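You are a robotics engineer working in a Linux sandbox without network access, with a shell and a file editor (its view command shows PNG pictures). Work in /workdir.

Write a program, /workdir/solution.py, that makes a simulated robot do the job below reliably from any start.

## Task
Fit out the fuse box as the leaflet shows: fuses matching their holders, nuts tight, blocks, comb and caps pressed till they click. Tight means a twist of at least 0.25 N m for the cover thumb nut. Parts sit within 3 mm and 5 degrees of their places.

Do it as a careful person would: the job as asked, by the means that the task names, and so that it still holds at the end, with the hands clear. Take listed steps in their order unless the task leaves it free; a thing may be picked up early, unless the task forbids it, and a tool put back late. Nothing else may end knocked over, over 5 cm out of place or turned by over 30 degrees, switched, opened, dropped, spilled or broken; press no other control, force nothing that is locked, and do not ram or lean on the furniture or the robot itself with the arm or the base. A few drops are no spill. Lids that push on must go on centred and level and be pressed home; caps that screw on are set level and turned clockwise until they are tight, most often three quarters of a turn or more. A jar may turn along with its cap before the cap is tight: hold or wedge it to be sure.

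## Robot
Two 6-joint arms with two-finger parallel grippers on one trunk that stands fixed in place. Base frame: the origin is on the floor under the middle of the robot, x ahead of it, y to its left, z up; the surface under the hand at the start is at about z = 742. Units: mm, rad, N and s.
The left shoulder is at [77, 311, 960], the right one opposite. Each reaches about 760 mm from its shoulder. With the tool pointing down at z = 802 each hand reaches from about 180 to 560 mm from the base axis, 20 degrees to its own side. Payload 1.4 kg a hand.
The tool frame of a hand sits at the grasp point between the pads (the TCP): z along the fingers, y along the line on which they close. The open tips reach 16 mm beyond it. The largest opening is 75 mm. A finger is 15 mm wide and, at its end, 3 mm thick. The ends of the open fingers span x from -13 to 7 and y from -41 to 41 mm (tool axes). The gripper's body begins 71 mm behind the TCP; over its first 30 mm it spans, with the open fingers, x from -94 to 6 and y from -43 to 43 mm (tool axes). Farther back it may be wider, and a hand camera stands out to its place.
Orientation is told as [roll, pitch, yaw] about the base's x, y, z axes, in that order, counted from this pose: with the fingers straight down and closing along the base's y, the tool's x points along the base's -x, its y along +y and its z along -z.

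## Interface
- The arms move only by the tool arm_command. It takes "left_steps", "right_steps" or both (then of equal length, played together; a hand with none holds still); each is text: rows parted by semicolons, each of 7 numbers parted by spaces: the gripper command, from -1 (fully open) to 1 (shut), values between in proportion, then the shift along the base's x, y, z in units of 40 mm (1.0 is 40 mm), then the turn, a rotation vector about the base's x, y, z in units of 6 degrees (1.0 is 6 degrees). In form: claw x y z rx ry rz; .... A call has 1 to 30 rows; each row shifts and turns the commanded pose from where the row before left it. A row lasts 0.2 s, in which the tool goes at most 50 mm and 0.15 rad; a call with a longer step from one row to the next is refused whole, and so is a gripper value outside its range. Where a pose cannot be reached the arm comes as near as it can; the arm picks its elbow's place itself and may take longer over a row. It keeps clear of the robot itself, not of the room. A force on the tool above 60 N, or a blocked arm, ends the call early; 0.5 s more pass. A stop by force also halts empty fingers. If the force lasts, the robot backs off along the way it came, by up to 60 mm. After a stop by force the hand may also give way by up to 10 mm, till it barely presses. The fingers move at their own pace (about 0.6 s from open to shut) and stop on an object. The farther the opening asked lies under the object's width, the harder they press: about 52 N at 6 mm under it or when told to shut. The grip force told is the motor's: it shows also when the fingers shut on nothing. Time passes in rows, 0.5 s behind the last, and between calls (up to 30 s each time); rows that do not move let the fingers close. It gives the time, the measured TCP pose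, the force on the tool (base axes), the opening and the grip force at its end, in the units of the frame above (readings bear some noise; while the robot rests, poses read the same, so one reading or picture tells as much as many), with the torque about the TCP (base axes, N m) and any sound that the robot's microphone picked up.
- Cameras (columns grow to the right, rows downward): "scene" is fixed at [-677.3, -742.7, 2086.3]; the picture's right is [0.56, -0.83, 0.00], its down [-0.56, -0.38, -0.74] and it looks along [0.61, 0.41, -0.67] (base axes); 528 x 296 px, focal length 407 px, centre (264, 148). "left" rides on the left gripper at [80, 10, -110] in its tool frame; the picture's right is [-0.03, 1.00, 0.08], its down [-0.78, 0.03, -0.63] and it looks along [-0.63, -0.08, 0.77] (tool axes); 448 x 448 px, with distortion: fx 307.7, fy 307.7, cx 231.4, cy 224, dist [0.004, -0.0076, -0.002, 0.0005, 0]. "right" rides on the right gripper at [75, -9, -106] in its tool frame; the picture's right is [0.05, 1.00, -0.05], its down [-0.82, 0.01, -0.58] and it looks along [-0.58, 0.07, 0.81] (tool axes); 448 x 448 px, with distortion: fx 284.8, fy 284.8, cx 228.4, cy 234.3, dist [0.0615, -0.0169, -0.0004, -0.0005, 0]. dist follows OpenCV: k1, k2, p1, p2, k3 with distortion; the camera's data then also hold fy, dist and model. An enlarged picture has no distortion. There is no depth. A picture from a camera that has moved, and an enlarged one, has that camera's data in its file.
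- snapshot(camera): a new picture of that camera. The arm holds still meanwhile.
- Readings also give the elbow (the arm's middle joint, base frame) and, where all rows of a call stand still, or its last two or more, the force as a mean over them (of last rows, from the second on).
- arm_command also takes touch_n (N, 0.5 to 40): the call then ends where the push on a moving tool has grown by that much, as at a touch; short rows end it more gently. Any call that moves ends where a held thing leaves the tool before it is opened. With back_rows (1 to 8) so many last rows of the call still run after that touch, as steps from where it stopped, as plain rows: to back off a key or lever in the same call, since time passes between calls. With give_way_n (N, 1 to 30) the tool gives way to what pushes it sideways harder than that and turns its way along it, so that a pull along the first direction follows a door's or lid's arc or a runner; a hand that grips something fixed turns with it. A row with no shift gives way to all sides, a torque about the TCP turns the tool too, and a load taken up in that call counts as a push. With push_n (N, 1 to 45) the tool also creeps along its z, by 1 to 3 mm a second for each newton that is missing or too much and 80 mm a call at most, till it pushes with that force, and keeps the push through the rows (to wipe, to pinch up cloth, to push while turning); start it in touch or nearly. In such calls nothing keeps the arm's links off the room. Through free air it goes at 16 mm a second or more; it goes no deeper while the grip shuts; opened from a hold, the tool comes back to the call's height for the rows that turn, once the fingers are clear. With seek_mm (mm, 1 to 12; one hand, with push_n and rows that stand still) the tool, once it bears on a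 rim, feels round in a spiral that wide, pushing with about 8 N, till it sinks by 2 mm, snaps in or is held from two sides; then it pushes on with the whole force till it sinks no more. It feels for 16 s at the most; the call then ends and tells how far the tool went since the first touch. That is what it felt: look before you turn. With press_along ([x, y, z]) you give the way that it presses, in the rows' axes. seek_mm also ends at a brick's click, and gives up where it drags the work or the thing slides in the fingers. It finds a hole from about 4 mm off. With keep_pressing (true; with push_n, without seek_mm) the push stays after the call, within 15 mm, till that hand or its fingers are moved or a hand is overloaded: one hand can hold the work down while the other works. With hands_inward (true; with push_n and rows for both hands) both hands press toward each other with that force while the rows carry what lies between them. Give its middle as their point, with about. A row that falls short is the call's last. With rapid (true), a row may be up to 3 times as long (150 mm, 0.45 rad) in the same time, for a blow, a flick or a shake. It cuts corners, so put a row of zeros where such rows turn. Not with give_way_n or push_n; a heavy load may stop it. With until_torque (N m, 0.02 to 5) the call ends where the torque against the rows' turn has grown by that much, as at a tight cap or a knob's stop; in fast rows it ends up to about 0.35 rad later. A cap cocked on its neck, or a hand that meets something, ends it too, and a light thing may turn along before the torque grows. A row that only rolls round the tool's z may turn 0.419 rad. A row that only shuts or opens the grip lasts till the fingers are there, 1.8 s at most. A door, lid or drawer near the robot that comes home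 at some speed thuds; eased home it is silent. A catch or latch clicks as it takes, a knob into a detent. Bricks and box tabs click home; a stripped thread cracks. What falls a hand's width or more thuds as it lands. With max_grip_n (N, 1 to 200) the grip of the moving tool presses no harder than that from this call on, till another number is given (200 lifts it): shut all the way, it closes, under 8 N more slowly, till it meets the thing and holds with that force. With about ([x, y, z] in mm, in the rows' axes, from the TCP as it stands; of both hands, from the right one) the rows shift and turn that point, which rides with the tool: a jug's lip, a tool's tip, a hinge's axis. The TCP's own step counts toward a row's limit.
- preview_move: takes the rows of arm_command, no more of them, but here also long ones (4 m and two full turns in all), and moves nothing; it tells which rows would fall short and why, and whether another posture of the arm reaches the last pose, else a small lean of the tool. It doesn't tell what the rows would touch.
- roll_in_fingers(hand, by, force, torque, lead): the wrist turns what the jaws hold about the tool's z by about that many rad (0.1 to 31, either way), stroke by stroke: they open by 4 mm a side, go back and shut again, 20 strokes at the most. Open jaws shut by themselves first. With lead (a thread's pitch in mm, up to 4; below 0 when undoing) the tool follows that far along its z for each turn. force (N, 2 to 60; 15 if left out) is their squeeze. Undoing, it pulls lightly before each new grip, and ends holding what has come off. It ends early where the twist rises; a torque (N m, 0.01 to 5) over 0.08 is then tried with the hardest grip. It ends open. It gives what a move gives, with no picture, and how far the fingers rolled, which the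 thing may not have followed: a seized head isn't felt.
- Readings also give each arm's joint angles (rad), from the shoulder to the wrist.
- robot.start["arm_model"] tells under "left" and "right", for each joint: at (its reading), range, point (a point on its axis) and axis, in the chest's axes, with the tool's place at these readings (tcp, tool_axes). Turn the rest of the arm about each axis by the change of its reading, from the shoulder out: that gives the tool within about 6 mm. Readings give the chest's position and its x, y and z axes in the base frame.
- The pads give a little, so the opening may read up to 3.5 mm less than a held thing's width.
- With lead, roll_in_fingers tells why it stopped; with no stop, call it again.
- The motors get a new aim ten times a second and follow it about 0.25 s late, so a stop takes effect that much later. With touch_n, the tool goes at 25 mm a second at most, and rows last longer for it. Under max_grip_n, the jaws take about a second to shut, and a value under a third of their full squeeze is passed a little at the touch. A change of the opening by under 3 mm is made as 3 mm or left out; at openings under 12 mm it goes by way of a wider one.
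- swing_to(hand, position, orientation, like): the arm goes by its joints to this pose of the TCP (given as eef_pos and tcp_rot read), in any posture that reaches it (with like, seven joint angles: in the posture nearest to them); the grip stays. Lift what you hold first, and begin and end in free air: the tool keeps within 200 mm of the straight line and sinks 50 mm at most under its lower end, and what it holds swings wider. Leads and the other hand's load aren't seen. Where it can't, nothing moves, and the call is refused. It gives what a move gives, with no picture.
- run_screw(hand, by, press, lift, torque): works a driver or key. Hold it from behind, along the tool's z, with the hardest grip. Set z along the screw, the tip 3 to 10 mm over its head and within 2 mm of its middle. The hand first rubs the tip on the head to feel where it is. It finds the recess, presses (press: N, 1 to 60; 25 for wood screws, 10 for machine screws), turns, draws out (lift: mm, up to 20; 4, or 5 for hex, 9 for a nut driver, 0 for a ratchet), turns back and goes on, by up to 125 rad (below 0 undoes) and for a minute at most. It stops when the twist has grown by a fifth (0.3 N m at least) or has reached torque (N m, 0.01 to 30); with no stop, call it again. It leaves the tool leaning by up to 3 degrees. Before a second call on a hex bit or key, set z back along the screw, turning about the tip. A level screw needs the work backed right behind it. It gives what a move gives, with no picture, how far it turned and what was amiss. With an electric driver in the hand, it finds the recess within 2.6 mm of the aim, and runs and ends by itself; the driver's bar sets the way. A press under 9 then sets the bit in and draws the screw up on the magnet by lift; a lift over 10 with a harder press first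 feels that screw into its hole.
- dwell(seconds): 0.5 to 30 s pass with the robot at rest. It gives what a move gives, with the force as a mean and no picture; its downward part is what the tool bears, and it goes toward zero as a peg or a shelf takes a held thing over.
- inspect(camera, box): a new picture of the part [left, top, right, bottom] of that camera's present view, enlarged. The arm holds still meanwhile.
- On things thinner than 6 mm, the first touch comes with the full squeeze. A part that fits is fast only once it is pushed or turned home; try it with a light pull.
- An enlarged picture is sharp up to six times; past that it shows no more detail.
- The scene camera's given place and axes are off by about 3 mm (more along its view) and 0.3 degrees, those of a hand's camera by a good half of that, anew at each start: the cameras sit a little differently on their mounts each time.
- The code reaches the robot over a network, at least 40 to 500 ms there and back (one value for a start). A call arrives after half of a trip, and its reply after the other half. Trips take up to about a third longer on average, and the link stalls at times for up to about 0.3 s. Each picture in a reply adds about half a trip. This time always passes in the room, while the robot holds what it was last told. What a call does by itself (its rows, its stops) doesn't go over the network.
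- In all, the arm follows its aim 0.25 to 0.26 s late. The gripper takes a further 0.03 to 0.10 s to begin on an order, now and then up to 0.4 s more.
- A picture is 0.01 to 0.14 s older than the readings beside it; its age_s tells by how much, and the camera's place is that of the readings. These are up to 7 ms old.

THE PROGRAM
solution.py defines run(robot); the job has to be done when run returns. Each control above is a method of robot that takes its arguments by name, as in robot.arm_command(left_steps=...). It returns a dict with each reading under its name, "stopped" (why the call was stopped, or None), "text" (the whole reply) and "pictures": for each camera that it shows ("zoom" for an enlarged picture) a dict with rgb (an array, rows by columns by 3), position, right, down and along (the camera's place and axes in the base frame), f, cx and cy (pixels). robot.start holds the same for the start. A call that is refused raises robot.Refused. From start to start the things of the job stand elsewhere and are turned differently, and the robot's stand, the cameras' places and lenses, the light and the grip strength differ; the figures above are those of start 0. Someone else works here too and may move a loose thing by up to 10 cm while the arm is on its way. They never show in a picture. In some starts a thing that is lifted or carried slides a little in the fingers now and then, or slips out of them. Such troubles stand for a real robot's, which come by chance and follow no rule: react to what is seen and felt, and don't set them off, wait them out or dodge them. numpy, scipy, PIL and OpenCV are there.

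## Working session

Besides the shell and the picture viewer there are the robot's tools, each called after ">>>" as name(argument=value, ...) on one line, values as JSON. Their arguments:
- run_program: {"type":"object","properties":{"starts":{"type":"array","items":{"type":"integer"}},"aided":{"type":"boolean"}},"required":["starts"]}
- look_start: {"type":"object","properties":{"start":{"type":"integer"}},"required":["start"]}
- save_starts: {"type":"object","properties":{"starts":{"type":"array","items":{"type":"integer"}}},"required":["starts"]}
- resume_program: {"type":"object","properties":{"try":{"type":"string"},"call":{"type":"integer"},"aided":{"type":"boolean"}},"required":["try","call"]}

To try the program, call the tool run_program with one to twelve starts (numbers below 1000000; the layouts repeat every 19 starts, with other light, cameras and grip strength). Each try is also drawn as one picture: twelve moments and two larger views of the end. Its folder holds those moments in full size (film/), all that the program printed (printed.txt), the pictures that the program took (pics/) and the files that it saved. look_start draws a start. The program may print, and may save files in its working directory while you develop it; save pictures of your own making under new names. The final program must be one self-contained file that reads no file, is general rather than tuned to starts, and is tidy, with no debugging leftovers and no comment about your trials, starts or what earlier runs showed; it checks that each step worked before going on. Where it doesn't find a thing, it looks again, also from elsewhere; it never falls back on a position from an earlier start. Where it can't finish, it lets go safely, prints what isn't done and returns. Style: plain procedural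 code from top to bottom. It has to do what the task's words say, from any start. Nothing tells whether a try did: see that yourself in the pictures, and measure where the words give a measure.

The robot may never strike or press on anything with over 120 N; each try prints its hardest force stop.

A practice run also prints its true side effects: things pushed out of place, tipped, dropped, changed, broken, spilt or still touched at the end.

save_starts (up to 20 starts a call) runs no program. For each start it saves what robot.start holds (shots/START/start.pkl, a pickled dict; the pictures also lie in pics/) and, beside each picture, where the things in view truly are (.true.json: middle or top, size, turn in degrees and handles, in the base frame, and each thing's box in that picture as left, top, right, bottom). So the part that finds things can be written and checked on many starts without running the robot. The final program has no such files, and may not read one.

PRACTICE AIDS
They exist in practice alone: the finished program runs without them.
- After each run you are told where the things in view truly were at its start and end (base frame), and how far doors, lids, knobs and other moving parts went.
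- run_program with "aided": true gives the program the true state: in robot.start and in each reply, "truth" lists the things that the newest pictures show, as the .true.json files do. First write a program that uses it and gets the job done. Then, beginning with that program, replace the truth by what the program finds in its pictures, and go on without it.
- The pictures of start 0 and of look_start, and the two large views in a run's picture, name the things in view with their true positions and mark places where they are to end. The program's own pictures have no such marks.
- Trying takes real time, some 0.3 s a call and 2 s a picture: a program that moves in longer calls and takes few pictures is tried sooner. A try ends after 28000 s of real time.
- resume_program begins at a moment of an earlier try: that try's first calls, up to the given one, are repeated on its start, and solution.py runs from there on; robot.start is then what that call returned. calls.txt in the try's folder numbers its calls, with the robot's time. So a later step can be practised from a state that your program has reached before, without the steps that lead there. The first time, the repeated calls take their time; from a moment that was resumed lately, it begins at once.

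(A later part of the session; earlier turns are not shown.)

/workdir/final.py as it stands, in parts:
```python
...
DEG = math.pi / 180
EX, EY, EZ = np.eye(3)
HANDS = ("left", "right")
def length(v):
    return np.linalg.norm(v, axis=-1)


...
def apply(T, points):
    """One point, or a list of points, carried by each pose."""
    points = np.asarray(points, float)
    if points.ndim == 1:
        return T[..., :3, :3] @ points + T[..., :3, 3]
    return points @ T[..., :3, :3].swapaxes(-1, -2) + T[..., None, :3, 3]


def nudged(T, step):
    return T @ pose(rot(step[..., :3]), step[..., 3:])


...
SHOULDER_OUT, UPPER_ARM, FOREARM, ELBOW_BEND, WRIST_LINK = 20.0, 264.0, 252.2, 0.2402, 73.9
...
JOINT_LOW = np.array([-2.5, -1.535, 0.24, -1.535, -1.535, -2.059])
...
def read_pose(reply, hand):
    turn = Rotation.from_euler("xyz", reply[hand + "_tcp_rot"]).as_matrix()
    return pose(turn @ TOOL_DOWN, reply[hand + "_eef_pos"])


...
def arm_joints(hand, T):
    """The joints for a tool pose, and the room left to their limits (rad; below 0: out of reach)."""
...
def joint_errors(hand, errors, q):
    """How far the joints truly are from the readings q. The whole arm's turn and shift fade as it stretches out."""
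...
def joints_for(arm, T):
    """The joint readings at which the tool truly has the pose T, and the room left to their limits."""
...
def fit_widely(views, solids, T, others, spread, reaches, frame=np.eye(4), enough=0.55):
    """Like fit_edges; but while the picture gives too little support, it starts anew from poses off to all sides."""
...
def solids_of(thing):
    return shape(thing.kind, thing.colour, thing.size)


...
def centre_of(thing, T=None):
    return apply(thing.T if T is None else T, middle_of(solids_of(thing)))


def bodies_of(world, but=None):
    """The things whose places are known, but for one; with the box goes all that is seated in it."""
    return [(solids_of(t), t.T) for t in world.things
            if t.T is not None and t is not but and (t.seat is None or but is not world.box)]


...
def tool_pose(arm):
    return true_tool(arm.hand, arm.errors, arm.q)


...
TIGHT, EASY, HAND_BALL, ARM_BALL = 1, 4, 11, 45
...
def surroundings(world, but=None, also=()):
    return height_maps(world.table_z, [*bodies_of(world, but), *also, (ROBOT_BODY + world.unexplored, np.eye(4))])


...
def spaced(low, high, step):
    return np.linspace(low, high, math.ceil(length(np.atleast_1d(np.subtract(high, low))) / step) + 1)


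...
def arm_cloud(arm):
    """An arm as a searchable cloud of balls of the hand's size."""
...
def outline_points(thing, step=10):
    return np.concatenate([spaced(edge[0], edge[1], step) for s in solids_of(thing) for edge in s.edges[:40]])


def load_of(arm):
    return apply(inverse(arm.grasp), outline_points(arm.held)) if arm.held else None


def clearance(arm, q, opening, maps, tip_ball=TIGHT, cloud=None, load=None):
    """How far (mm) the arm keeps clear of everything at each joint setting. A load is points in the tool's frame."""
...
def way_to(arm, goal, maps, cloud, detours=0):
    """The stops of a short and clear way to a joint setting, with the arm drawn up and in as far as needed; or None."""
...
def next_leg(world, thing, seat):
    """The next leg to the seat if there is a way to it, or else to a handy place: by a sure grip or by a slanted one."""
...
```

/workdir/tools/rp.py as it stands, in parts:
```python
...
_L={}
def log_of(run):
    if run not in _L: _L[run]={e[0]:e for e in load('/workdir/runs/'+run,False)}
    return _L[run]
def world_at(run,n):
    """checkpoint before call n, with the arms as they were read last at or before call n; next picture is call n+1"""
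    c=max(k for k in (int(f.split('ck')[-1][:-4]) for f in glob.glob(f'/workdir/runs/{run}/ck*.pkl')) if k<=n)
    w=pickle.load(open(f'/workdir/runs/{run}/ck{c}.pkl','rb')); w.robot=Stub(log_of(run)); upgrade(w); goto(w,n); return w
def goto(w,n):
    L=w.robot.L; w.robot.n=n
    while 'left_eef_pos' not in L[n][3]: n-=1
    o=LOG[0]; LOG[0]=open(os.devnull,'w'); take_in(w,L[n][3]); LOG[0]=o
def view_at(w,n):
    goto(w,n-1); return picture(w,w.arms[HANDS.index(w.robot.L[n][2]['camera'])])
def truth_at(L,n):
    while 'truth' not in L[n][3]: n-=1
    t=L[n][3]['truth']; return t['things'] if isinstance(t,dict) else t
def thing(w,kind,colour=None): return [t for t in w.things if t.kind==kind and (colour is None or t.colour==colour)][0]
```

View /tmp/a.png

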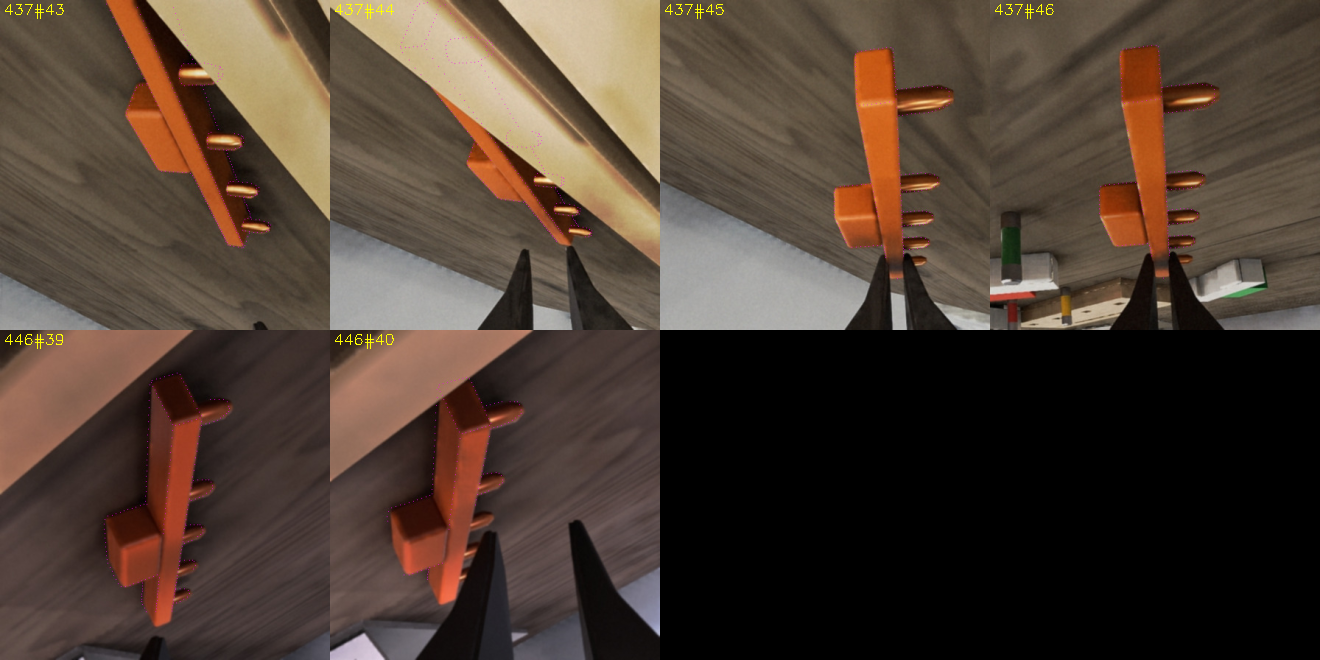

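```bash
cd /workdir; sed -n 110,194p src/g_room.py; cat tools/rp.py; python3 tools/calls.py 056_start446 356 386 | cut -c1-200; ls runs/056_start446 runs/056_start437 | grep "ck[23]"
```

```text
def way_to(arm, goal, maps, cloud, detours=0):
    """The stops of a short and clear way to a joint setting, with the arm drawn up and in as far as needed; or None."""
    load, chance = load_of(arm), np.random.default_rng(0)

    def drawn_in(q, share, stray):
        q = np.concatenate([q[:1], FOLDED if share > 1 else q[1:4] + share * (TUCKED - q[1:4]), q[4:]])
        return np.clip(q + chance.normal(0, stray, 6), JOINT_LOW + 0.02 + stray, JOINT_HIGH - 0.02)

    def narrowest(stops):
        path = np.concatenate([spaced(a, b, 0.03) for a, b in zip([arm.q] + stops, stops)])
        room = clearance(arm, path, max(arm.gap, arm.opening), maps, HAND_BALL, cloud, load)
        return (room - np.linspace(min(room[0] - 3, 20), min(room[-1] - 3, 20), len(room))).min()

    best, pairs = (-12, None), sorted(itertools.product((0, 0.2, 0.5, 1, 2), repeat=2), key=sum)
    for stray, shares in itertools.product([0] + [0.3] * detours, pairs):
        if best[0] < (-4 if stray else 0):
            stops = [drawn_in(q, share, stray) for q, share in zip((arm.q, goal), shares) if share or stray] + [goal]
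            best = max(best, (narrowest(stops), stops), key=lambda way: way[0])
    return best[1]


def travel(world, arm, goal):
    stops = way_to(arm, goal, surroundings(world, arm.held), arm_cloud(other_arm(world, arm)), 10)
    if stops is None:
        raise Trouble(f"the {arm.hand} arm has no clear way")
    arm.bias = 0.0
    play(world, arm, stops, 0.7 if arm.held else 1.0, 2)


def park(world, arm):
    """Take the arm out of the way. Hanging free there, it also shows whether a stop has shifted its command."""
    goal = np.array([1.2 * SIDE[arm.hand], *TUCKED, 0, 0])
    if length(arm.q - goal) > 0.1:
        travel(world, arm, goal)
    if length(difference(*arm_chain(arm.hand, np.array([arm.q, arm.command]))[0]) / np.repeat([1.7 * DEG, 8], 3)) > 1:
        log(None, 'RESYNC', arm.hand, difference(*arm_chain(arm.hand, np.array([arm.q, arm.command]))[0]) / np.repeat([DEG, 1], 3))
        arm.command = arm.q


def strain(room):
    """A cost that grows as the joints come near their limits."""
    return np.where(room > 0.02, 0.03 / np.maximum(room, 0.02), np.inf)


def in_sight(eye, points, bodies):
    """Which of these points the bodies leave in sight of an eye."""
    depth = cast(points - eye, [(solids, shift(-eye) @ T) for solids, T in bodies])[0]
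    return depth > 1 - 2 / length(points - eye)


def viewpoint(world, arm, points, dislike, distance, but=None, roll=None, elbow=None):
    """Joints at which the hand's camera sees these points beyond its fingers, from about this distance.

    Dislike gives a cost for each direction from the points to the camera."""
    other, centre = other_arm(world, arm), points.mean(0)
    grid = np.array([(around, down, twist, distance * factor) for down in np.arange(0, 81, 10) * DEG
                     for around in np.linspace(0, 2 * math.pi, int(1 + 24 * math.sin(down)), endpoint=False)
                     for twist in np.arange(0, 360, 24) * DEG for factor in (1, 1.25, 1.6)])
    cameras = shift(centre) @ spin(EZ, grid[:, 0]) @ spin(EY, math.pi + grid[:, 1]) @ spin(EZ, grid[:, 2])
    cameras = cameras @ shift(-grid[:, 3:] * EZ) @ spin(EX, -0.32)
    q, room = joints_for(arm, cameras @ inverse(arm.mount))
    eyes = cameras[:, :3, 3]
    cost = dislike(unit(eyes - centre)) + grid[:, 3] / distance + strain(room - 0.05)
    cost += 0.05 * length(q - arm.q) if roll is None else 0.6 * np.abs(q[:, 5] - roll)
    cost += 0 if elbow is None else 8 * np.abs(q[:, 2] - elbow)
    maps, cloud, bodies = surroundings(world), arm_cloud(other), bodies_of(world, but) + [hand_body(other)]
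    least, best = np.inf, None
    for batch in np.array_split(np.argsort(cost), 40):
        if cost[batch[0]] < least:
            for k in batch[clearance(arm, q[batch], FULL_OPENING, maps, HAND_BALL, cloud) > 25]:
                total = cost[k] + (cost[k] < least and 3 * (1 - in_sight(eyes[k], points, bodies).mean()))
                if total < least and way_to(arm, q[k], maps, cloud):
                    least, best = total, q[k]
    if best is None:
        raise Trouble(f"the {arm.hand} camera has no place to look from")
    return best


def look_from(world, arm, points, direction, distance, but=None, **posture):
    """With the other arm out of the way, bring the camera to look at these points from about this direction."""
    park(world, other_arm(world, arm))
    arm.opening = FULL_OPENING
    q = viewpoint(world, arm, np.array(points), lambda d: 2 * length(d - unit(direction)), distance, but, **posture)
    travel(world, arm, q)
from sv import *
import lib,glob
class Stub:
    class Refused(Exception): pass
    def __init__(s,L): s.L=L; s.n=0
    def inspect(s,**kw):
        s.n+=1; assert s.L[s.n][1]=='inspect',(s.n,s.L[s.n][1])
        return {'pictures':{'zoom':decode(dict(s.L[s.n][3]['pictures']['zoom']))}}
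_L={}
def log_of(run):
    if run not in _L: _L[run]={e[0]:e for e in load('/workdir/runs/'+run,False)}
    return _L[run]
def world_at(run,n):
    """checkpoint before call n, with the arms as they were read last at or before call n; next picture is call n+1"""
    c=max(k for k in (int(f.split('ck')[-1][:-4]) for f in glob.glob(f'/workdir/runs/{run}/ck*.pkl')) if k<=n)
    w=pickle.load(open(f'/workdir/runs/{run}/ck{c}.pkl','rb')); w.robot=Stub(log_of(run)); upgrade(w); goto(w,n); return w
def goto(w,n):
    L=w.robot.L; w.robot.n=n
    while 'left_eef_pos' not in L[n][3]: n-=1
    o=LOG[0]; LOG[0]=open(os.devnull,'w'); take_in(w,L[n][3]); LOG[0]=o
def view_at(w,n):
    goto(w,n-1); return picture(w,w.arms[HANDS.index(w.robot.L[n][2]['camera'])])
def truth_at(L,n):
    while 'truth' not in L[n][3]: n-=1
    t=L[n][3]['truth']; return t['things'] if isinstance(t,dict) else t
def thing(w,kind,colour=None): return [t for t in w.things if t.kind==kind and (colour is None or t.colour==colour)][0]
356 pic right
357 r 30 [ 282.4 -579.6 1066.5] [ -0.4 -27.4 -48.4] F [ 3.1 -3.8  3.3] tz -0.01 gap 63.3  
358 r 6 [ 174.6 -592.9 1085.8] [ -0.2 -25.3 -68.4] F [ 0.7 -0.7  0.3] tz -0.01 gap 63.3  
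359 l 23 [739.3 311.9 814.5] [ 34.4 -42.1 -45.1] F [-0.1 -0.9  0.5] tz 0.0 gap 43.8  
360 l 1 [738.  312.7 807.9] [ 34.  -41.7 -44.8] F [-7.6 -0.9  1.2] tz -0.01 gap 43.8  
361 pic left
362 l 2 [737.6 312.2 806.4] [ 33.8 -41.6 -44.7] F [-3.1  0.6  1.6] tz -0.01 gap 15.7  
363 l 5 [745.4 318.7 776.8] [ 31.1 -39.2 -43. ] F [ 4.3 -0.2 -0.8] tz 0.05 gap 15.7  
364 l 1 [746.1 319.5 778.5] [ 31.2 -39.  -42.7] F [-3.6  0.3 -0.2] tz 0.01 gap 15.7  
365 l 1 [745.  319.9 776.8] [ 30.8 -39.  -42.5] F [ 8.8 -0.6 -0.3] tz -0.06 gap 15.7  
366 l 1 [744.6 320.  778.4] [ 30.6 -38.8 -42.4] F [-1.5  0.2 -0.4] tz -0.03 gap 15.7  
367 l 1 [746.  318.3 781. ] [ 30.9 -39.2 -42.4] F [ 9.  -0.4 -2.1] tz -0.07 gap 15.7  
368 l 1 [743.7 320.2 776.4] [ 30.4 -38.8 -42. ] F [-5.7 -0.7  1.2] tz 0.02 gap 15.7  
369 l 1 [747.2 320.4 785.3] [ 31.  -39.3 -42.6] F [-9.1  0.   1.4] tz 0.03 gap 15.7  
370 pic left
371 l 3 [736.  304.2 768.5] [ 31.9 -39.8 -43.9] F [7.  1.  0.2] tz 0.01 gap 15.7  
372 l 1 [734.5 305.1 768.9] [ 31.7 -39.6 -43.7] F [ 8.4  0.2 -0.8] tz 0.03 gap 15.7  
373 l 1 [732.3 303.8 768.1] [ 31.3 -39.1 -43.4] F [-2.6  0.5  0.7] tz 0.02 gap 15.7  
374 l 5 [732.  305.8 767.9] [ 30.7 -38.7 -42.9] F [6.4 0.4 1.1] tz -0.03 gap 15.7  
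375 l 2 [734.8 305.7 770. ] [ 31.6 -39.2 -43.5] F [0.1 0.5 1.4] tz 0.01 gap 0.0  
376 l 1 [734.8 305.7 770. ] [ 31.6 -39.2 -43.5] F [ 0.1 -0.1  1.8] tz 0.0 gap 0.0  
376 r 1 [ 174.6 -592.9 1085.8] [ -0.2 -25.3 -68.4] F [ 1.2 -0.1  0.2] tz 0.0 gap 63.3  
377 l 1 [734.8 305.7 770. ] [ 31.6 -39.2 -43.5] F [ 0.1 -0.6  2.4] tz 0.04 gap 0.0  
377 r 1 [ 174.6 -592.9 1085.8] [ -0.2 -25.3 -68.4] F [-0.4 -0.4  0.6] tz -0.01 gap 63.3  
378 l 3 [735.1 305.2 772. ] [ 31.8 -39.1 -43.6] F [-3.7 -0.2  0.6] tz 0.04 gap 0.0  
379 l 1 [735.7 305.3 772.9] [ 31.9 -39.2 -43.7] F [-3.   0.4  0.6] tz -0.02 gap 0.0  
380 l 2 [736.  305.2 773. ] [ 32.  -39.3 -43.8] F [ 1.7  0.7 -0.5] tz 0.05 gap 8.0  
381 l 4 [730.7 305.3 813.4] [ 32.6 -39.7 -44.1] F [ 7.7  0.7 -0.7] tz -0.02 gap 8.0  
382 l 23 [ 177.   593.6 1087.9] [  0.3 -25.5  68.2] F [0.6 0.9 1.2] tz -0.01 gap 8.0  
383 l 1 [ 177.   593.6 1087.9] [  0.3 -25.5  68.2] F [-0.4  0.6  0.3] tz -0.02 gap 8.0  
383 r 1 [ 174.6 -592.9 1085.8] [ -0.2 -25.3 -68.4] F [-0.4 -0.6  0.4] tz 0.0 gap 63.3  
384 l 1 [ 177.   593.6 1087.9] [  0.3 -25.5  68.2] F [-0.2  1.2  0.9] tz -0.03 gap 8.0  
384 r 1 [ 174.6 -592.9 1085.8] [ -0.2 -25.3 -68.4] F [ 0.1 -0.4 -1.4] tz -0.04 gap 63.3  
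385 l 18 [360.8  50.5 996.5] [-27.9   1.7  52. ] F [1.5 0.  1.7] tz -0.01 gap 74.9  
386 pic left
ck209.pkl
ck213.pkl
ck240.pkl
ck269.pkl
ck287.pkl
ck329.pkl
ck354.pkl
ck395.pkl
ck222.pkl
ck243.pkl
ck310.pkl
ck326.pkl
ck356.pkl
ck386.pkl
ck393.pkl
```

```bash
cd /workdir; cat tools/dry.py; sed -n 95,184p src/a_kin.py
```

```text
"""dry run of the planner: dry.py L3 | runs/x/ck183.pkl ..."""
import sys; sys.path[:0]=['/workdir/tools']
from off import *
import lib,re
OUT=[]
def tag(t): return (t.colour[0] if isinstance(t.colour,str) else '')+t.kind[:3]
def pick_up(w,t,leg):
    leg.arm.held=t; OUT.append(f"{tag(t) if t is not w.last else ''}{leg.arm.hand[0].upper()}{math.acos(min(1,-(leg.start@leg.grip)[2,2]))/DEG:.0f}"+'s'*int(abs((leg.start@leg.grip)[2,1])>.1)); w.last=t; w.legs+=1; w.cost=leg.cost; w.grip=(leg.taken or leg).grip; leg.arm.grasp=leg.grip; e=joints_for(leg.arm,leg.start@leg.grip)[0][2]; OUT[-1]+=f'!{100*e:.0f}'*int(e<.75); return True
def put_down(w,a,P): a.held.T=laid_flat(w,a.held,P); a.held.last_seen=centre_of(a.held); a.held.ends_known=True; a.held=None
def hand_over(w,a,leg): other_arm(w,a).held,a.held=a.held,None; OUT.append('H')
def mount(w,a,seat):
    t=a.held; t.seat=seat; a.held=None; note_box(w,w.box.T)
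    OUT.append(f'e{100*joints_for(a,t.T@w.grip)[0][2]:.0f}/{math.acos(min(1,-(t.T@w.grip)[2,2]))/DEG:.0f}')
    if w.cost>2.5: OUT.append(f'({w.cost:.1f})')
    if t.kind=='nut': OUT.append(f'<{max(len(longest_stroke(w,a,t)) for a in w.arms)*7.5:.0f}>')
def drag(w,a,start,move,o,p,m):
    if len(OUT)>60 or sum("DRAG" in s for s in OUT)>4: raise Trouble("loop")
    OUT.append(f'DRAG{w.dragged}{move[:2].round()}{math.acos(min(1,-start[2,2]))/DEG:.0f}z{apply(start,14*EZ)[2]-w.table_z:.0f}o{o}x{start[:3,0].round(1)}'); w.before={t.number:t.T for t in w.things}; return move
_ds=lib.drag_start
def drag_start(w,t,*a): w.dragged=tag(t)+str(centre_of(t)[:2].round()); return _ds(w,t,*a)
lib.drag_start=drag_start
def search(w,near):
    for t in w.things:
        if t.T is None: T=w.before[t.number]; t.T=shift(near-centre_of(t,T))@T
nop=lambda *a,**k:None
vars(lib).update(pick_up=pick_up,put_down=put_down,hand_over=hand_over,mount=mount,drag=drag,find_box=nop,search=search,print=nop,checkpoint=nop,log=nop,clear_hands=nop,persist=lambda w,s,*a:s(w,*a))
def dry(n):
    OUT.clear(); w=old_world(n[1:]) if n[0]=='L' else upgrade(pickle.load(open(n,'rb'))); w.reserved=[]; w.last=None; w.legs=0; t0=time.time()
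    try: lib.do_job(w)
    except Trouble as e: OUT.append('!!'+str(e)); cv2.imwrite(f'/tmp/fail_{n.replace("/","_")}.png',top_view(w)); pickle.dump(w,open('/tmp/fail.pkl','wb'))
    if not os.environ.get('ALL'):
        name='';o=[]
        for s in OUT:
            m=re.match(r'([a-z]+)[LR]\d',s); name=m[1] if m else name
            if re.search(r'DRAG|!|\ds|^\(|^e[1-8]\d/|<[\d]{1,2}>|<1[0-3]',s): o.append(s if m or 'DRAG' in s else name+':'+s)
        OUT[:]=o
    return ' '.join([n[-13:].split('/')[0],str(w.home[:2,3].round()),str(w.legs),*OUT])
if __name__=='__main__':
    import multiprocessing; cv2.setNumThreads(1)
    for r in multiprocessing.Pool(2).imap(dry,sys.argv[1:]): print(r,flush=True)
JOINT_USUAL = np.array([0.0, 0.6, 1.6, 1.0, 0.0, 0.0])
JOINT_LAG = np.array([0.0024, 0.0047, 0.004, 0.0022, 0.003, 0.003])
JOINT_STIFFNESS = np.array([80.0, 80.0, 80.0, 10.0, 10.0, 10.0])

# How far the true arm may differ from its readings: the joints' offsets, gains, give under weight and play,
# a turn and a shift of the whole arm, and the seat of the camera on the hand.
ERROR_SPREAD = np.concatenate([
    np.array([0.5, 0.5, 0.5, 2.5, 2.5, 2.5]) * DEG, np.full(6, 0.4 * DEG),
    np.array([0.01, 0.05, 0.05, 0.5, 0.5, 0.5]) * DEG, np.full(6, 0.1 * DEG),
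    np.repeat([1.0 * DEG, 12.0], 3), np.repeat([0.2 * DEG, 1.8], 3)])


def arm_base(hand):
    return np.array([60.0, 300.0 * SIDE[hand], 960.1])


def read_pose(reply, hand):
    turn = Rotation.from_euler("xyz", reply[hand + "_tcp_rot"]).as_matrix()
    return pose(turn @ TOOL_DOWN, reply[hand + "_eef_pos"])


def arm_chain(hand, q):
    """The tool's pose, and a point and the axis of each joint."""
    heading = rot(EZ, q[..., 0])
    out, across = heading[..., 0], heading[..., 1]
    points = [arm_base(hand) + 0 * out, arm_base(hand) + SHOULDER_OUT * out]
    pitch = np.cumsum(q[..., 1:4], -1) - (0, ELBOW_BEND, 0)
    for k, link in enumerate((UPPER_ARM, FOREARM, WRIST_LINK)):
        points.append(points[-1] + link * (np.sin(pitch[..., k, None]) * out + np.cos(pitch[..., k, None]) * EZ))
    wrist = heading @ rot(EY, pitch[..., 2] - math.pi)
    R = wrist @ rot(EX, q[..., 4]) @ rot(EZ, q[..., 5]) @ TOOL_DOWN
    axes = np.stack([heading[..., 2], across, across, across, wrist[..., 0], -R[..., 2]], -2)
    return pose(R, points[-1] - R @ WRIST_IN_TOOL), np.stack(points + points[-1:], -2), axes


def arm_joints(hand, T):
    """The joints for a tool pose, and the room left to their limits (rad; below 0: out of reach)."""
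    R, p = T[..., :3, :3], T[..., :3, 3]
    wrist = p + R @ WRIST_IN_TOOL - arm_base(hand)
    azimuth = np.arctan2(wrist[..., 1], wrist[..., 0])
    c, s = np.cos(azimuth), np.sin(azimuth)
    z_out = R[..., 0, 2] * c + R[..., 1, 2] * s
    yaw = np.arcsin(np.clip(R[..., 1, 2] * c - R[..., 0, 2] * s, -1, 1))
    pitch = np.arctan2(z_out, R[..., 2, 2]) % (2 * math.pi)
    r = np.hypot(wrist[..., 0], wrist[..., 1]) - SHOULDER_OUT - WRIST_LINK * np.sin(pitch)
    h = wrist[..., 2] - WRIST_LINK * np.cos(pitch)
    cosine = (r * r + h * h - UPPER_ARM ** 2 - FOREARM ** 2) / (2 * UPPER_ARM * FOREARM)
    bend = np.arccos(np.clip(cosine, -1, 1))
    lift = np.arctan2(r, h) - np.arctan2(FOREARM * np.sin(bend), UPPER_ARM + FOREARM * np.cos(bend))
    hinge = np.stack([-np.cos(pitch) * c, -np.cos(pitch) * s, np.sin(pitch)], -1)
    roll = np.arctan2(-(R[..., :, 1] * hinge).sum(-1), -(R[..., :, 0] * hinge).sum(-1))
    elbow = bend + ELBOW_BEND
    q = np.stack([azimuth, lift, elbow, pitch - lift - elbow, yaw, roll], -1)
    room = np.minimum(q - JOINT_LOW, JOINT_HIGH - q)
    room[..., 2] = np.where(cosine > 1, 1 - cosine, np.minimum(room[..., 2], 2 * (1 - cosine)))
    return q, room.min(-1)


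def weight_torques(T, points, axes):
    """Roughly what the arm's own weight puts on each joint (N m)."""
    centres = np.stack([points[..., 1:3, :].mean(-2), points[..., 2:4, :].mean(-2),
                        points[..., 4, :] + 50 * axes[..., 4, :], apply(T, (-44, 0, -160)), apply(T, (-40, 0, -90))], -2)
    borne = np.triu(np.ones((6, 6)))[:, 1:] * (1.3, 1.0, 0.46, 0.35, 0.7)
    levers = borne @ centres - borne.sum(1)[:, None] * points
    return 9.81e-3 * (np.cross(levers, -EZ) * axes).sum(-1)


def joint_errors(hand, errors, q):
    """How far the joints truly are from the readings q. The whole arm's turn and shift fade as it stretches out."""
    offset, gain, give, play, whole, _ = np.split(errors, 6, -1)
    T, points, axes = arm_chain(hand, q)
    jacobian = np.concatenate([axes, np.cross(axes, arm_base(hand) - points)], -1).swapaxes(-1, -2)
    change = times(np.linalg.inv(jacobian + 1e-7 * np.eye(6)), whole)
    change /= np.maximum(np.abs(change).max(-1, keepdims=True) / 0.15, 1)
    torques = weight_torques(T, points, axes)
    return change + offset + gain * (q - JOINT_USUAL) + give * torques + play * np.tanh(torques / 0.03)


def true_tool(hand, errors, q):
    return arm_chain(hand, q + joint_errors(hand, errors, q))[0]


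def joints_for(arm, T):
    """The joint readings at which the tool truly has the pose T, and the room left to their limits."""
    true = arm_joints(arm.hand, T)[0]
    q = true - arm.errors[:6]
    for _ in range(3):
        q = true - joint_errors(arm.hand, arm.errors, np.maximum(q, JOINT_LOW + 0.01))
    bend = np.minimum(q, true)[..., 2] - ELBOW_BEND
    return q, np.where(bend > 0, np.minimum(np.minimum(q - JOINT_LOW, JOINT_HIGH - q).min(-1), bend ** 2), -0.01)
```

```bash
cd /workdir; cat > /tmp/r1.py <<'E'
import sys; sys.path[:0]=['/workdir/tools']
from rp import *
L=log_of('056_start437')
last=None
for n in range(300,420):
    if n in L and 'truth' in L[n][3]:
        r=[t for t in truth_at(L,n) if 'rack' in t['name']]
        if r and str(r[0].get('middle'))!=last: last=str(r[0].get('middle')); print(n,r[0].get('middle'),r[0].get('turned',r[0].get('turn')))
w=world_at('056_start437',343); a=w.arms[0]; t=thing(w,'comb')
leg=next_leg(w,t,None); goto(w,342)
print(leg.cost, leg.grip.round(2))
a.held=t; a.grasp=nudged(leg.grip,np.array([-24.6*DEG,-.5*DEG,0,2.1,-6.2,1.1])); a.opening=0; goto(w,342)
print('comb low',apply(t.T,outline_points(t)).min(0).round(), apply(t.T,outline_points(t)).max(0).round(), w.table_z)
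maps=surroundings(w,t); q0=a.q
goal=arm_joints('left',read_pose(L[344][3],'left'))[0]
st=way_to(a,goal,maps,arm_cloud(w.arms[1]),10); print(q0.round(2),np.round(st,2))
path=np.concatenate([spaced(x,y,0.03) for x,y in zip([a.q]+st,st)])
print(clearance(a,path,5,maps,HAND_BALL,None,load_of(a)).round())
print(clearance(a,path,5,maps,TIGHT,None,load_of(a)).round())
print(L[344][2]['left_steps'][:600])
E
python3 /tmp/r1.py
```

```text
300 None None
9.144723826431768 [[-0.77  0.27  0.58 31.38]
 [-0.64 -0.32 -0.69 14.84]
 [ 0.   -0.91  0.42  5.96]
 [ 0.    0.    0.    1.  ]]
comb low [664. 211. 773.] [742. 305. 793.] 743.8362299594698
[-0.08  1.18  0.9   0.29  0.44  0.95] [[ 0.79  0.27  2.08  0.49 -0.71 -1.28]
 [ 0.79  0.33  2.25  0.28 -0.71 -1.28]]
[-2. -2. -1. -1. -0.  0.  1.  2.  3.  3.  4.  5.  6.  7.  8.  9.  9. 10. 11. 10. 11. 11. 11. 11. 12. 12. 12. 13. 13. 14. 15. 15. 15. 15. 16. 17. 17. 18. 18. 21. 21. 21.
 22. 23. 35. 45. 45. 46. 47. 47. 48. 49. 49. 50. 51. 51. 52. 53. 53. 54. 55. 56. 56. 57. 58. 58. 59. 60. 61. 61. 62. 63. 64. 64. 65. 66. 67. 67. 68. 69. 70. 71. 71. 72.
 73. 74. 75. 75. 76. 77. 78. 79. 80. 81. 81. 82. 83. 84. 84. 85. 85. 85. 85. 85. 79. 74. 68. 63. 57. 52. 47. 42. 37. 32.]
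[ 8.  8.  9.  9. 10. 10. 11. 12. 13. 13. 14. 15. 16. 17. 18. 19. 20. 21. 22. 22. 21. 22. 22. 23. 24. 23. 24. 24. 24. 25. 26. 26. 26. 26. 27. 28. 31. 31. 32. 33. 32. 37.
 53. 54. 54. 55. 55. 56. 57. 57. 58. 59. 59. 60. 61. 61. 62. 63. 63. 64. 65. 66. 66. 67. 68. 68. 69. 70. 71. 71. 72. 73. 74. 74. 75. 76. 77. 77. 78. 79. 80. 81. 81. 82.
 83. 84. 85. 85. 86. 87. 88. 89. 90. 91. 91. 92. 93. 94. 94. 95. 95. 95. 95. 95. 89. 84. 78. 73. 67. 62. 57. 52. 47. 42.]
1.00000 -0.30249 0.52968 0.01456 0.31366 0.60515 -0.63538;1.00000 -0.33464 0.51364 0.02619 0.27800 0.56621 -0.65658;1.00000 -0.36326 0.49492 0.03675 0.24336 0.52432 -0.67574;1.00000 -0.38834 0.47369 0.04605 0.21008 0.47957 -0.69268;1.00000 -0.40988 0.45014 0.05401 0.17847 0.43206 -0.70720;1.00000 -0.42794 0.42445 0.06056 0.14886 0.38193 -0.71913;1.00000 -0.44255 0.39679 0.06573 0.12158 0.32938 -0.72830;1.00000 -0.45380 0.36738 0.06957 0.09692 0.27462 -0.73455;1.00000 -0.46177 0.33641 0.07219 0.07518 0.21791 -0.73776;1.00000 -0.46653 0.30410 0.07376 0.05662 0.15955 -0.73780;1.00000 -0.46818 0.2
```

```bash
cd /workdir; cat > /tmp/r1.py <<'E'
import sys; sys.path[:0]=['/workdir/tools']
from rp import *
L=log_of('056_start437')
last=None
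for n in range(0,520):
    if n in L and 'truth' in L[n][3]:
        r=[t for t in truth_at(L,n) if 'rack' in t['name']]
        if r:
            s=str({k:v for k,v in r[0].items() if 'box' not in k and k!='name' and 'size' not in k})
            if s!=last or 325<n<356: last=s; print(n,L[n][1],s[:200])
E
python3 /tmp/r1.py
```

```text
0 start {'centre': [635.0, 212.0, 752.0], 'yaw': -91.0, 'tilt': 0, 'foot_top_z': [742.0, 762.0]}
331 arm_command {'centre': [635.0, 212.0, 752.0], 'yaw': -91.0, 'tilt': 0, 'foot_top_z': [742.0, 762.0]}
332 arm_command {'centre': [635.0, 212.0, 752.0], 'yaw': -91.0, 'tilt': 0, 'foot_top_z': [742.0, 762.0]}
333 inspect {'centre': [635.0, 212.0, 752.0], 'yaw': -91.0, 'tilt': 0, 'foot_top_z': [742.0, 762.0]}
334 arm_command {'centre': [635.0, 212.0, 752.0], 'yaw': -91.0, 'tilt': 0, 'foot_top_z': [742.0, 762.0]}
335 arm_command {'centre': [635.0, 212.0, 752.0], 'yaw': -91.0, 'tilt': 0, 'foot_top_z': [742.0, 762.0]}
336 inspect {'centre': [635.0, 212.0, 752.0], 'yaw': -91.0, 'tilt': 0, 'foot_top_z': [742.0, 762.0]}
337 arm_command {'centre': [635.0, 212.0, 752.0], 'yaw': -91.0, 'tilt': 0, 'foot_top_z': [742.0, 762.0]}
338 arm_command {'centre': [635.0, 212.0, 752.0], 'yaw': -91.0, 'tilt': 0, 'foot_top_z': [742.0, 762.0]}
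339 arm_command {'centre': [635.0, 212.0, 752.0], 'yaw': -91.0, 'tilt': 0, 'foot_top_z': [742.0, 762.0]}
340 arm_command {'centre': [635.0, 212.0, 752.0], 'yaw': -91.0, 'tilt': 0, 'foot_top_z': [742.0, 762.0]}
341 arm_command {'centre': [584.0, 217.0, 752.0], 'yaw': -86.0, 'tilt': 0, 'foot_top_z': [742.0, 762.0]}
342 arm_command {'centre': [584.0, 217.0, 752.0], 'yaw': -86.0, 'tilt': 0, 'foot_top_z': [742.0, 762.0]}
343 inspect {'centre': [584.0, 217.0, 752.0], 'yaw': -86.0, 'tilt': 0, 'foot_top_z': [742.0, 762.0]}
344 arm_command {'centre': [584.0, 217.0, 752.0], 'yaw': -86.0, 'tilt': 0, 'foot_top_z': [742.0, 762.0]}
345 arm_command {'centre': [584.0, 217.0, 752.0], 'yaw': -86.0, 'tilt': 0, 'foot_top_z': [742.0, 762.0]}
346 inspect {'centre': [584.0, 217.0, 752.0], 'yaw': -86.0, 'tilt': 0, 'foot_top_z': [742.0, 762.0]}
347 arm_command {'centre': [584.0, 217.0, 752.0], 'yaw': -86.0, 'tilt': 0, 'foot_top_z': [742.0, 762.0]}
348 arm_command {'centre': [584.0, 217.0, 752.0], 'yaw': -86.0, 'tilt': 0, 'foot_top_z': [742.0, 762.0]}
349 arm_command {'centre': [584.0, 217.0, 752.0], 'yaw': -86.0, 'tilt': 0, 'foot_top_z': [742.0, 762.0]}
350 arm_command {'centre': [584.0, 217.0, 752.0], 'yaw': -86.0, 'tilt': 0, 'foot_top_z': [742.0, 762.0]}
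351 arm_command {'centre': [584.0, 217.0, 752.0], 'yaw': -86.0, 'tilt': 0, 'foot_top_z': [742.0, 762.0]}
352 arm_command {'centre': [584.0, 217.0, 752.0], 'yaw': -86.0, 'tilt': 0, 'foot_top_z': [742.0, 762.0]}
353 arm_command {'centre': [584.0, 217.0, 752.0], 'yaw': -86.0, 'tilt': 0, 'foot_top_z': [742.0, 762.0]}
354 inspect {'centre': [584.0, 217.0, 752.0], 'yaw': -86.0, 'tilt': 0, 'foot_top_z': [742.0, 762.0]}
355 arm_command {'centre': [584.0, 217.0, 752.0], 'yaw': -86.0, 'tilt': 0, 'foot_top_z': [742.0, 762.0]}
```

```bash
cd /workdir; cat > /tmp/r2.py <<'E'
import sys; sys.path[:0]=['/workdir/tools']
from rp import *
import rp
for s in (437,438,431,440,442,446):
    L=log_of(f'056_start{s}'); pos={}
    for n in sorted(L):
        R=L[n][3]
        if 'truth' not in R: continue
        if 'left_eef_pos' in R: hands=[np.array(R[h+'_eef_pos']) for h in HANDS]; gaps=[R[h+'_finger_gap'] for h in HANDS]; gf=[R[h+'_grasp_force'] for h in HANDS]
        T=truth_at(L,n); names=[t['name'] for t in T]
        for t in T:
            if 'cap' in t['name'] or 'nut' in t['name'] or 'centre' not in t: continue
            c=np.array(t['centre']); p=pos.get(t['name'])
            if p is not None and length(c-p[0])>15 and abs(c[2]-p[0][2])<2 and c[2]<780 and min(length(h-p[0])+length(g-c) for h,g in zip(p[2],hands))>120:
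                print(s,p[1],n,L[n][1],t['name'],p[0],c,[length(h-p[0]).round() for h in p[2]],[length(h-p[0]).round() for h in hands],gaps)
            pos[t['name']]=(c,n,hands)
    if s==437:
        for n in range(338,345): print(n,list(L[n][3].get('pictures',{})),L[n][3].get('time'),[(t['centre'],t['yaw'],t['tilt']) for t in truth_at(L,n) if 'comb' in t['name']], [l for l in L[n][3]['text'].split('\n') if 'heard' in l])
    rp._L.clear()
E
python3 /tmp/r2.py; grep -l "rack" runs/*/printed.txt | head
```

```text
437 340 341 arm_command fuse rack [635. 212. 752.] [584. 217. 752.] [np.float64(111.0), np.float64(987.0)] [np.float64(113.0), np.float64(987.0)] [5.2, 75.0]
338 [] 491.4 [([713.0, 249.0, 747.0], 68.0, 90)] []
339 [] 492.2 [([713.0, 249.0, 747.0], 68.0, 90)] []
340 [] 493.9 [([713.0, 249.0, 747.0], 68.0, 90)] []
341 [] 495.2 [([705.0, 255.0, 749.0], 52.0, 70)] []
342 [] 496.8 [([703.0, 257.0, 781.0], 52.0, 69)] []
343 ['zoom'] None [([703.0, 257.0, 781.0], 52.0, 69)] []
344 [] 503.1 [([328.0, 494.0, 791.0], -32.0, 93)] []
438 298 299 arm_command busbar comb [731. 316. 739.] [699. 358. 739.] [np.float64(504.0), np.float64(1118.0)] [np.float64(91.0), np.float64(1118.0)] [44.0, 56.0]
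440 195 196 arm_command green fuse holder [436.  81. 747.] [436. 146. 747.] [np.float64(187.0), np.float64(798.0)] [np.float64(54.0), np.float64(798.0)] [75.0, 75.0]
```

```bash
cd /workdir; cat > /tmp/r3.py <<'E'
import sys; sys.path[:0]=['/workdir/tools']
from rp import *
np.set_printoptions(suppress=True,linewidth=200)
print(ELBOW_BEND,JOINT_LOW)
L=log_of('056_start446'); w=world_at('056_start446',360); a=w.arms[0]; t=thing(w,'comb')
leg=next_leg(w,t,None); print(leg.cost,leg.grip.round(2),joints_for(a,leg.start@leg.grip), a.errors[:6]/DEG, a.errors[24:30])
cmd=None
for n in range(359,376):
    if L[n][1]!='arm_command':
        v=view_at(w,n); f=fit_widely([v],solids_of(t),t.T,bodies_of(w,t),(0.5,.5,1,4,4,3),(6,3,1.5,1)); print(n,'seen',centre_of(t,f.T).round(1),f.support); continue
    goto(w,n); print(n,a.q.round(3),(a.q+joint_errors('left',a.errors,a.q))[2].round(3),apply(tool_pose(a),10*EZ).round(1),[(x['centre']) for x in truth_at(L,n) if 'comb' in x['name']])
print(apply(leg.start@leg.grip,10*EZ))
E
python3 /tmp/r3.py; grep -h "comb again" -A1 runs/04[7-9]_*/log.txt runs/05*/log.txt | grep -v "^--" | paste - - | awk '$4<0.8' | cut -c1-150; grep -H "comb again" runs/04[7-9]_*/log.txt runs/05*/log.txt | awk '$4<0.8' | cut -c1-60
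```

```text
0.2402 [-2.5  -1.53  0.24 -1.53 -1.53 -2.06]
13.593382818477009 [[ -0.77  -0.27   0.58 -40.94]
 [ -0.64   0.32  -0.69  14.89]
 [ -0.    -0.91  -0.42  18.07]
 [  0.     0.     0.     1.  ]] (array([-0.01,  1.4 ,  0.6 ,  0.3 ,  0.02, -0.55]), array(0.05)) [-0.65 -0.12  0.06  0.84 -1.83  4.11] [ 0.01 -0.02  0.02 10.02  4.59 -0.45]
359 [-0.02  1.22  0.84  0.18  0.02 -0.54] 0.715 [748.8 313.6 799.2] [[772.0, 296.0, 742.0]]
360 [-0.02  1.23  0.84  0.17  0.03 -0.54] 0.717 [747.4 314.5 792.6] [[772.0, 296.0, 742.0]]
361 seen [776.3 291.6 742.7] 0.6040762564079243
362 [-0.02  1.23  0.84  0.18  0.02 -0.54] 0.714 [747.  314.  791.2] [[772.0, 296.0, 742.0]]
363 [-0.01  1.42  0.54  0.34  0.02 -0.55] 0.394 [748.5 312.8 757.4] [[772.0, 296.0, 742.0]]
364 [-0.01  1.43  0.5   0.36  0.02 -0.55] 0.362 [748.5 312.6 758.4] [[772.0, 296.0, 742.0]]
365 [-0.01  1.43  0.52  0.36  0.02 -0.55] 0.373 [747.6 313.3 757. ] [[772.0, 296.0, 742.0]]
366 [-0.01  1.43  0.5   0.38  0.02 -0.55] 0.359 [746.8 312.9 758.3] [[772.0, 296.0, 742.0]]
367 [-0.01  1.43  0.5   0.37  0.02 -0.54] 0.358 [748.3 311.2 760.8] [[772.0, 296.0, 742.0]]
368 [-0.01  1.43  0.51  0.37  0.02 -0.54] 0.371 [746.2 313.5 756.5] [[772.0, 296.0, 742.0]]
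369 [-0.01  1.43  0.48  0.39  0.02 -0.55] 0.335 [749.  312.4 764.6] [[772.0, 296.0, 742.0]]
370 seen [768.2 285.7 739.4] 0.5729760999420499
371 [-0.04  1.33  0.77  0.19  0.03 -0.54] 0.627 [744.7 306.3 753.6] [[772.0, 296.0, 742.0]]
372 [-0.03  1.32  0.77  0.19  0.03 -0.54] 0.638 [743.2 307.2 754. ] [[772.0, 296.0, 742.0]]
373 [-0.04  1.32  0.78  0.2   0.03 -0.54] 0.642 [740.9 305.9 753.2] [[772.0, 296.0, 742.0]]
374 [-0.03  1.33  0.75  0.23  0.03 -0.54] 0.611 [740.3 307.8 752.9] [[772.0, 296.0, 742.0]]
375 [-0.03  1.33  0.75  0.21  0.04 -0.54] 0.61 [743.3 307.7 755. ] [[773.0, 294.0, 742.0]]
[746.33 314.41 750.  ]
428 comb again .78 .69 [0.9 0.2 -1.6] #46	432 comb closed 4.9 9 [0.7 -0.7 -0.7 -5.1 -5.4 -0.8] 
380 comb again .61 .41 [-0.7 -0.7 -0.5] #42	384 comb closed .00 8 [-0.4 -0.8 0.0 -5.8 3.0 -1.4] 
403 comb again .53 .51 [-2.3 -2.0 -2.8] #45	407 comb closed .00 8 [-0.5 -0.8 0.1 -3.2 2.2 0.5] 
423 comb again .53 .58 [0.4 -0.4 -1.3] #77	425 comb closed 5.0 8 [0.7 -0.8 -0.0 -1.9 -1.1 1.4] 
382 comb again .59 .03 [-2.9 -3.6 -1.2] #41	386 comb closed .00 8 [0.0 0.2 0.1 1.3 -1.2 0.6] 
408 comb again .65 .02 [-2.3 -3.2 -1.0] #44	412 comb closed .00 8 [-0.2 -0.2 0.1 0.5 -0.0 1.3] 
429 comb again .60 .05 [3.7 1.9 2.0] #47	434 comb closed .00 8 [0.2 0.1 -0.0 -0.2 -0.3 -0.3] 
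456 comb again .65 .09 [3.0 4.4 0.2] #50	460 comb closed .00 8 [-0.0 0.7 0.1 4.7 -1.0 2.2] 
485 comb again .61 .03 [-2.4 -2.8 -1.4] #53	491 comb closed .00 8 [0.1 0.5 0.1 3.5 0.1 0.4] 
523 comb again .63 .06 [-1.4 -2.2 -0.8] #58	529 comb closed .00 8 [-0.2 -0.3 -0.1 -1.1 0.4 0.4] 
546 comb again .37 .05 [2.9 -0.9 2.1] #61	546  TROUBLE that is out of the left arm's reach @ make_room deliver pick_up settle steer 
444 comb again .57 .76 [-0.7 -0.2 0.4] #51	452 comb closed 4.9 5.8 [0.0 0.1 -0.2 -0.8 0.3 -1.5] 
265 comb again .76 .67 [-0.9 -0.5 1.0] #28	268 comb closed 4.9 8 [-0.1 0.1 -0.1 -0.1 0.6 0.1] 
358 comb again .55 .53 [-3.1 -1.0 -2.6] #40	361 comb closed 4.9 9 [-0.6 -0.4 -0.2 -3.0 3.9 -0.5] 
371 comb again .66 .56 [-0.4 -0.5 -0.6] #40	377 comb closed 4.9 8 [-0.2 0.8 -0.0 2.4 0.2 -1.5] 
272 comb again .60 .64 [0.8 -1.0 -3.7] #29	278 comb closed 4.7 8 [0.1 -0.2 -0.2 0.9 0.3 -1.2] 
336 comb again .74 .80 [-0.7 -0.5 0.0] #44	341 comb closed 5.2 8 [-0.4 -0.0 -0.4 -0.5 -0.4 -0.8] 
370 comb again .50 .57 [-7.7 -6.2 -2.9] #40	375 comb closed .00 9 [-0.5 -0.5 -0.0 -5.8 4.2 -3.7] 
runs/047_start328/log.txt:428 comb again .78 .69 [0.9 0.2 -1
runs/047_start332/log.txt:380 comb again .61 .41 [-0.7 -0.7 
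runs/047_start332/log.txt:403 comb again .53 .51 [-2.3 -2.0 
runs/047_start336/log.txt:423 comb again .53 .58 [0.4 -0.4 -
runs/047_start351/log.txt:382 comb again .59 .03 [-2.9 -3.6 
runs/047_start351/log.txt:408 comb again .65 .02 [-2.3 -3.2 
runs/047_start351/log.txt:429 comb again .60 .05 [3.7 1.9 2.
runs/047_start351/log.txt:456 comb again .65 .09 [3.0 4.4 0.
runs/047_start351/log.txt:485 comb again .61 .03 [-2.4 -2.8 
runs/047_start351/log.txt:523 comb again .63 .06 [-1.4 -2.2 
runs/047_start351/log.txt:546 comb again .37 .05 [2.9 -0.9 2
runs/047_start366/log.txt:444 comb again .57 .76 [-0.7 -0.2 
runs/049_start393/log.txt:265 comb again .76 .67 [-0.9 -0.5 
runs/049_start408/log.txt:358 comb again .55 .53 [-3.1 -1.0 
runs/051_start427/log.txt:371 comb again .66 .56 [-0.4 -0.5 
runs/056_start431/log.txt:272 comb again .60 .64 [0.8 -1.0 -
runs/056_start437/log.txt:336 comb again .74 .80 [-0.7 -0.5 
runs/056_start446/log.txt:370 comb again .50 .57 [-7.7 -6.2 
```

```bash
cd /workdir; sed -n 138,146p runs/054_start437/calls.txt | cut -c1-260; python3 - <<'E'
import glob,re,numpy as np
R=[]
for f in glob.glob('/workdir/runs/04[7-9]_*/log.txt')+glob.glob('/workdir/runs/05*/log.txt'):
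    L=open(f).read().split('\n')
    for i,l in enumerate(L):
        m=re.match(r'(\d+) (\w+) again (\S+) (\S+) \[(.*)\]',l)
        if m and float(m[4])>.4: R.append((np.linalg.norm(np.array(m[5].split(),float)),f[14:27],l,L[i+1][:70]))
R.sort(reverse=True); print(len(R),np.percentile([r[0] for r in R],(50,80,90,95,99)))
for r in R[:10]: print(*r[1:])
E
```

```text
138 166.9 s arm_command
139 167.0 s inspect
140 169.8 s arm_command
141 169.9 s inspect
142 172.2 s arm_command
143 172.3 s inspect
144 175.2 s arm_command
145 175.5 s inspect
146 182.7 s arm_command
274 [1.3435016  2.35709836 3.33121592 3.87743233 4.56704087]
051_start402/ 326 cap again .38 .97 [4.1 -13.8 2.0] #38 331 cap closed 18.4 19.2 [-0.0 0.4 0.2 -0.6 -2.0 2.2] 
056_start446/ 370 comb again .50 .57 [-7.7 -6.2 -2.9] #40 375 comb closed .00 9 [-0.5 -0.5 -0.0 -5.8 4.2 -3.7] 
049_start392/ 283 cap again .73 .94 [3.4 3.6 -0.6] #29 286 cap closed 18.2 24 [-0.5 1.2 0.1 3.3 0.6 -1.2] 
051_start403/ 1326 rfuse again .73 .67 [-2.3 -2.9 2.4] #148 1330 rfuse closed 8.9 9.6 [-0.1 -0.2 -0.1 -1.8 0.1 -0.8] 
051_start400/ 882 nut again 1.1 .87 [-1.3 -4.0 -0.9] #118 887 nut closed 25.8 26.4 [0.0 0.1 -0.2 1.5 0.2 0.8] 
049_start381/ 1452 bfuse again .94 .81 [-0.2 2.2 3.6] #175 1454 bfuse closed 10.1 10.7 [-0.2 0.2 0.0 0.6 1.4 1.7] 
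049_start408/ 358 comb again .55 .53 [-3.1 -1.0 -2.6] #40 361 comb closed 4.9 9 [-0.6 -0.4 -0.2 -3.0 3.9 -0.5] 
047_start332/ 403 comb again .53 .51 [-2.3 -2.0 -2.8] #45 407 comb closed .00 8 [-0.5 -0.8 0.1 -3.2 2.2 0.5] 
049_start388/ 1573 gfuse again 1.1 .72 [-0.9 -4.0 -0.5] #182 1575 gfuse closed 8.4 9.4 [-0.2 -0.0 -0.1 3.1 -0.1 1.3] 
056_start440/ 1501 cap again .92 .91 [3.7 -1.6 -0.6] #165 1507 cap closed 18.4 19.2 [0.0 1.1 0.1 6.8 0.4 0.0] 
```

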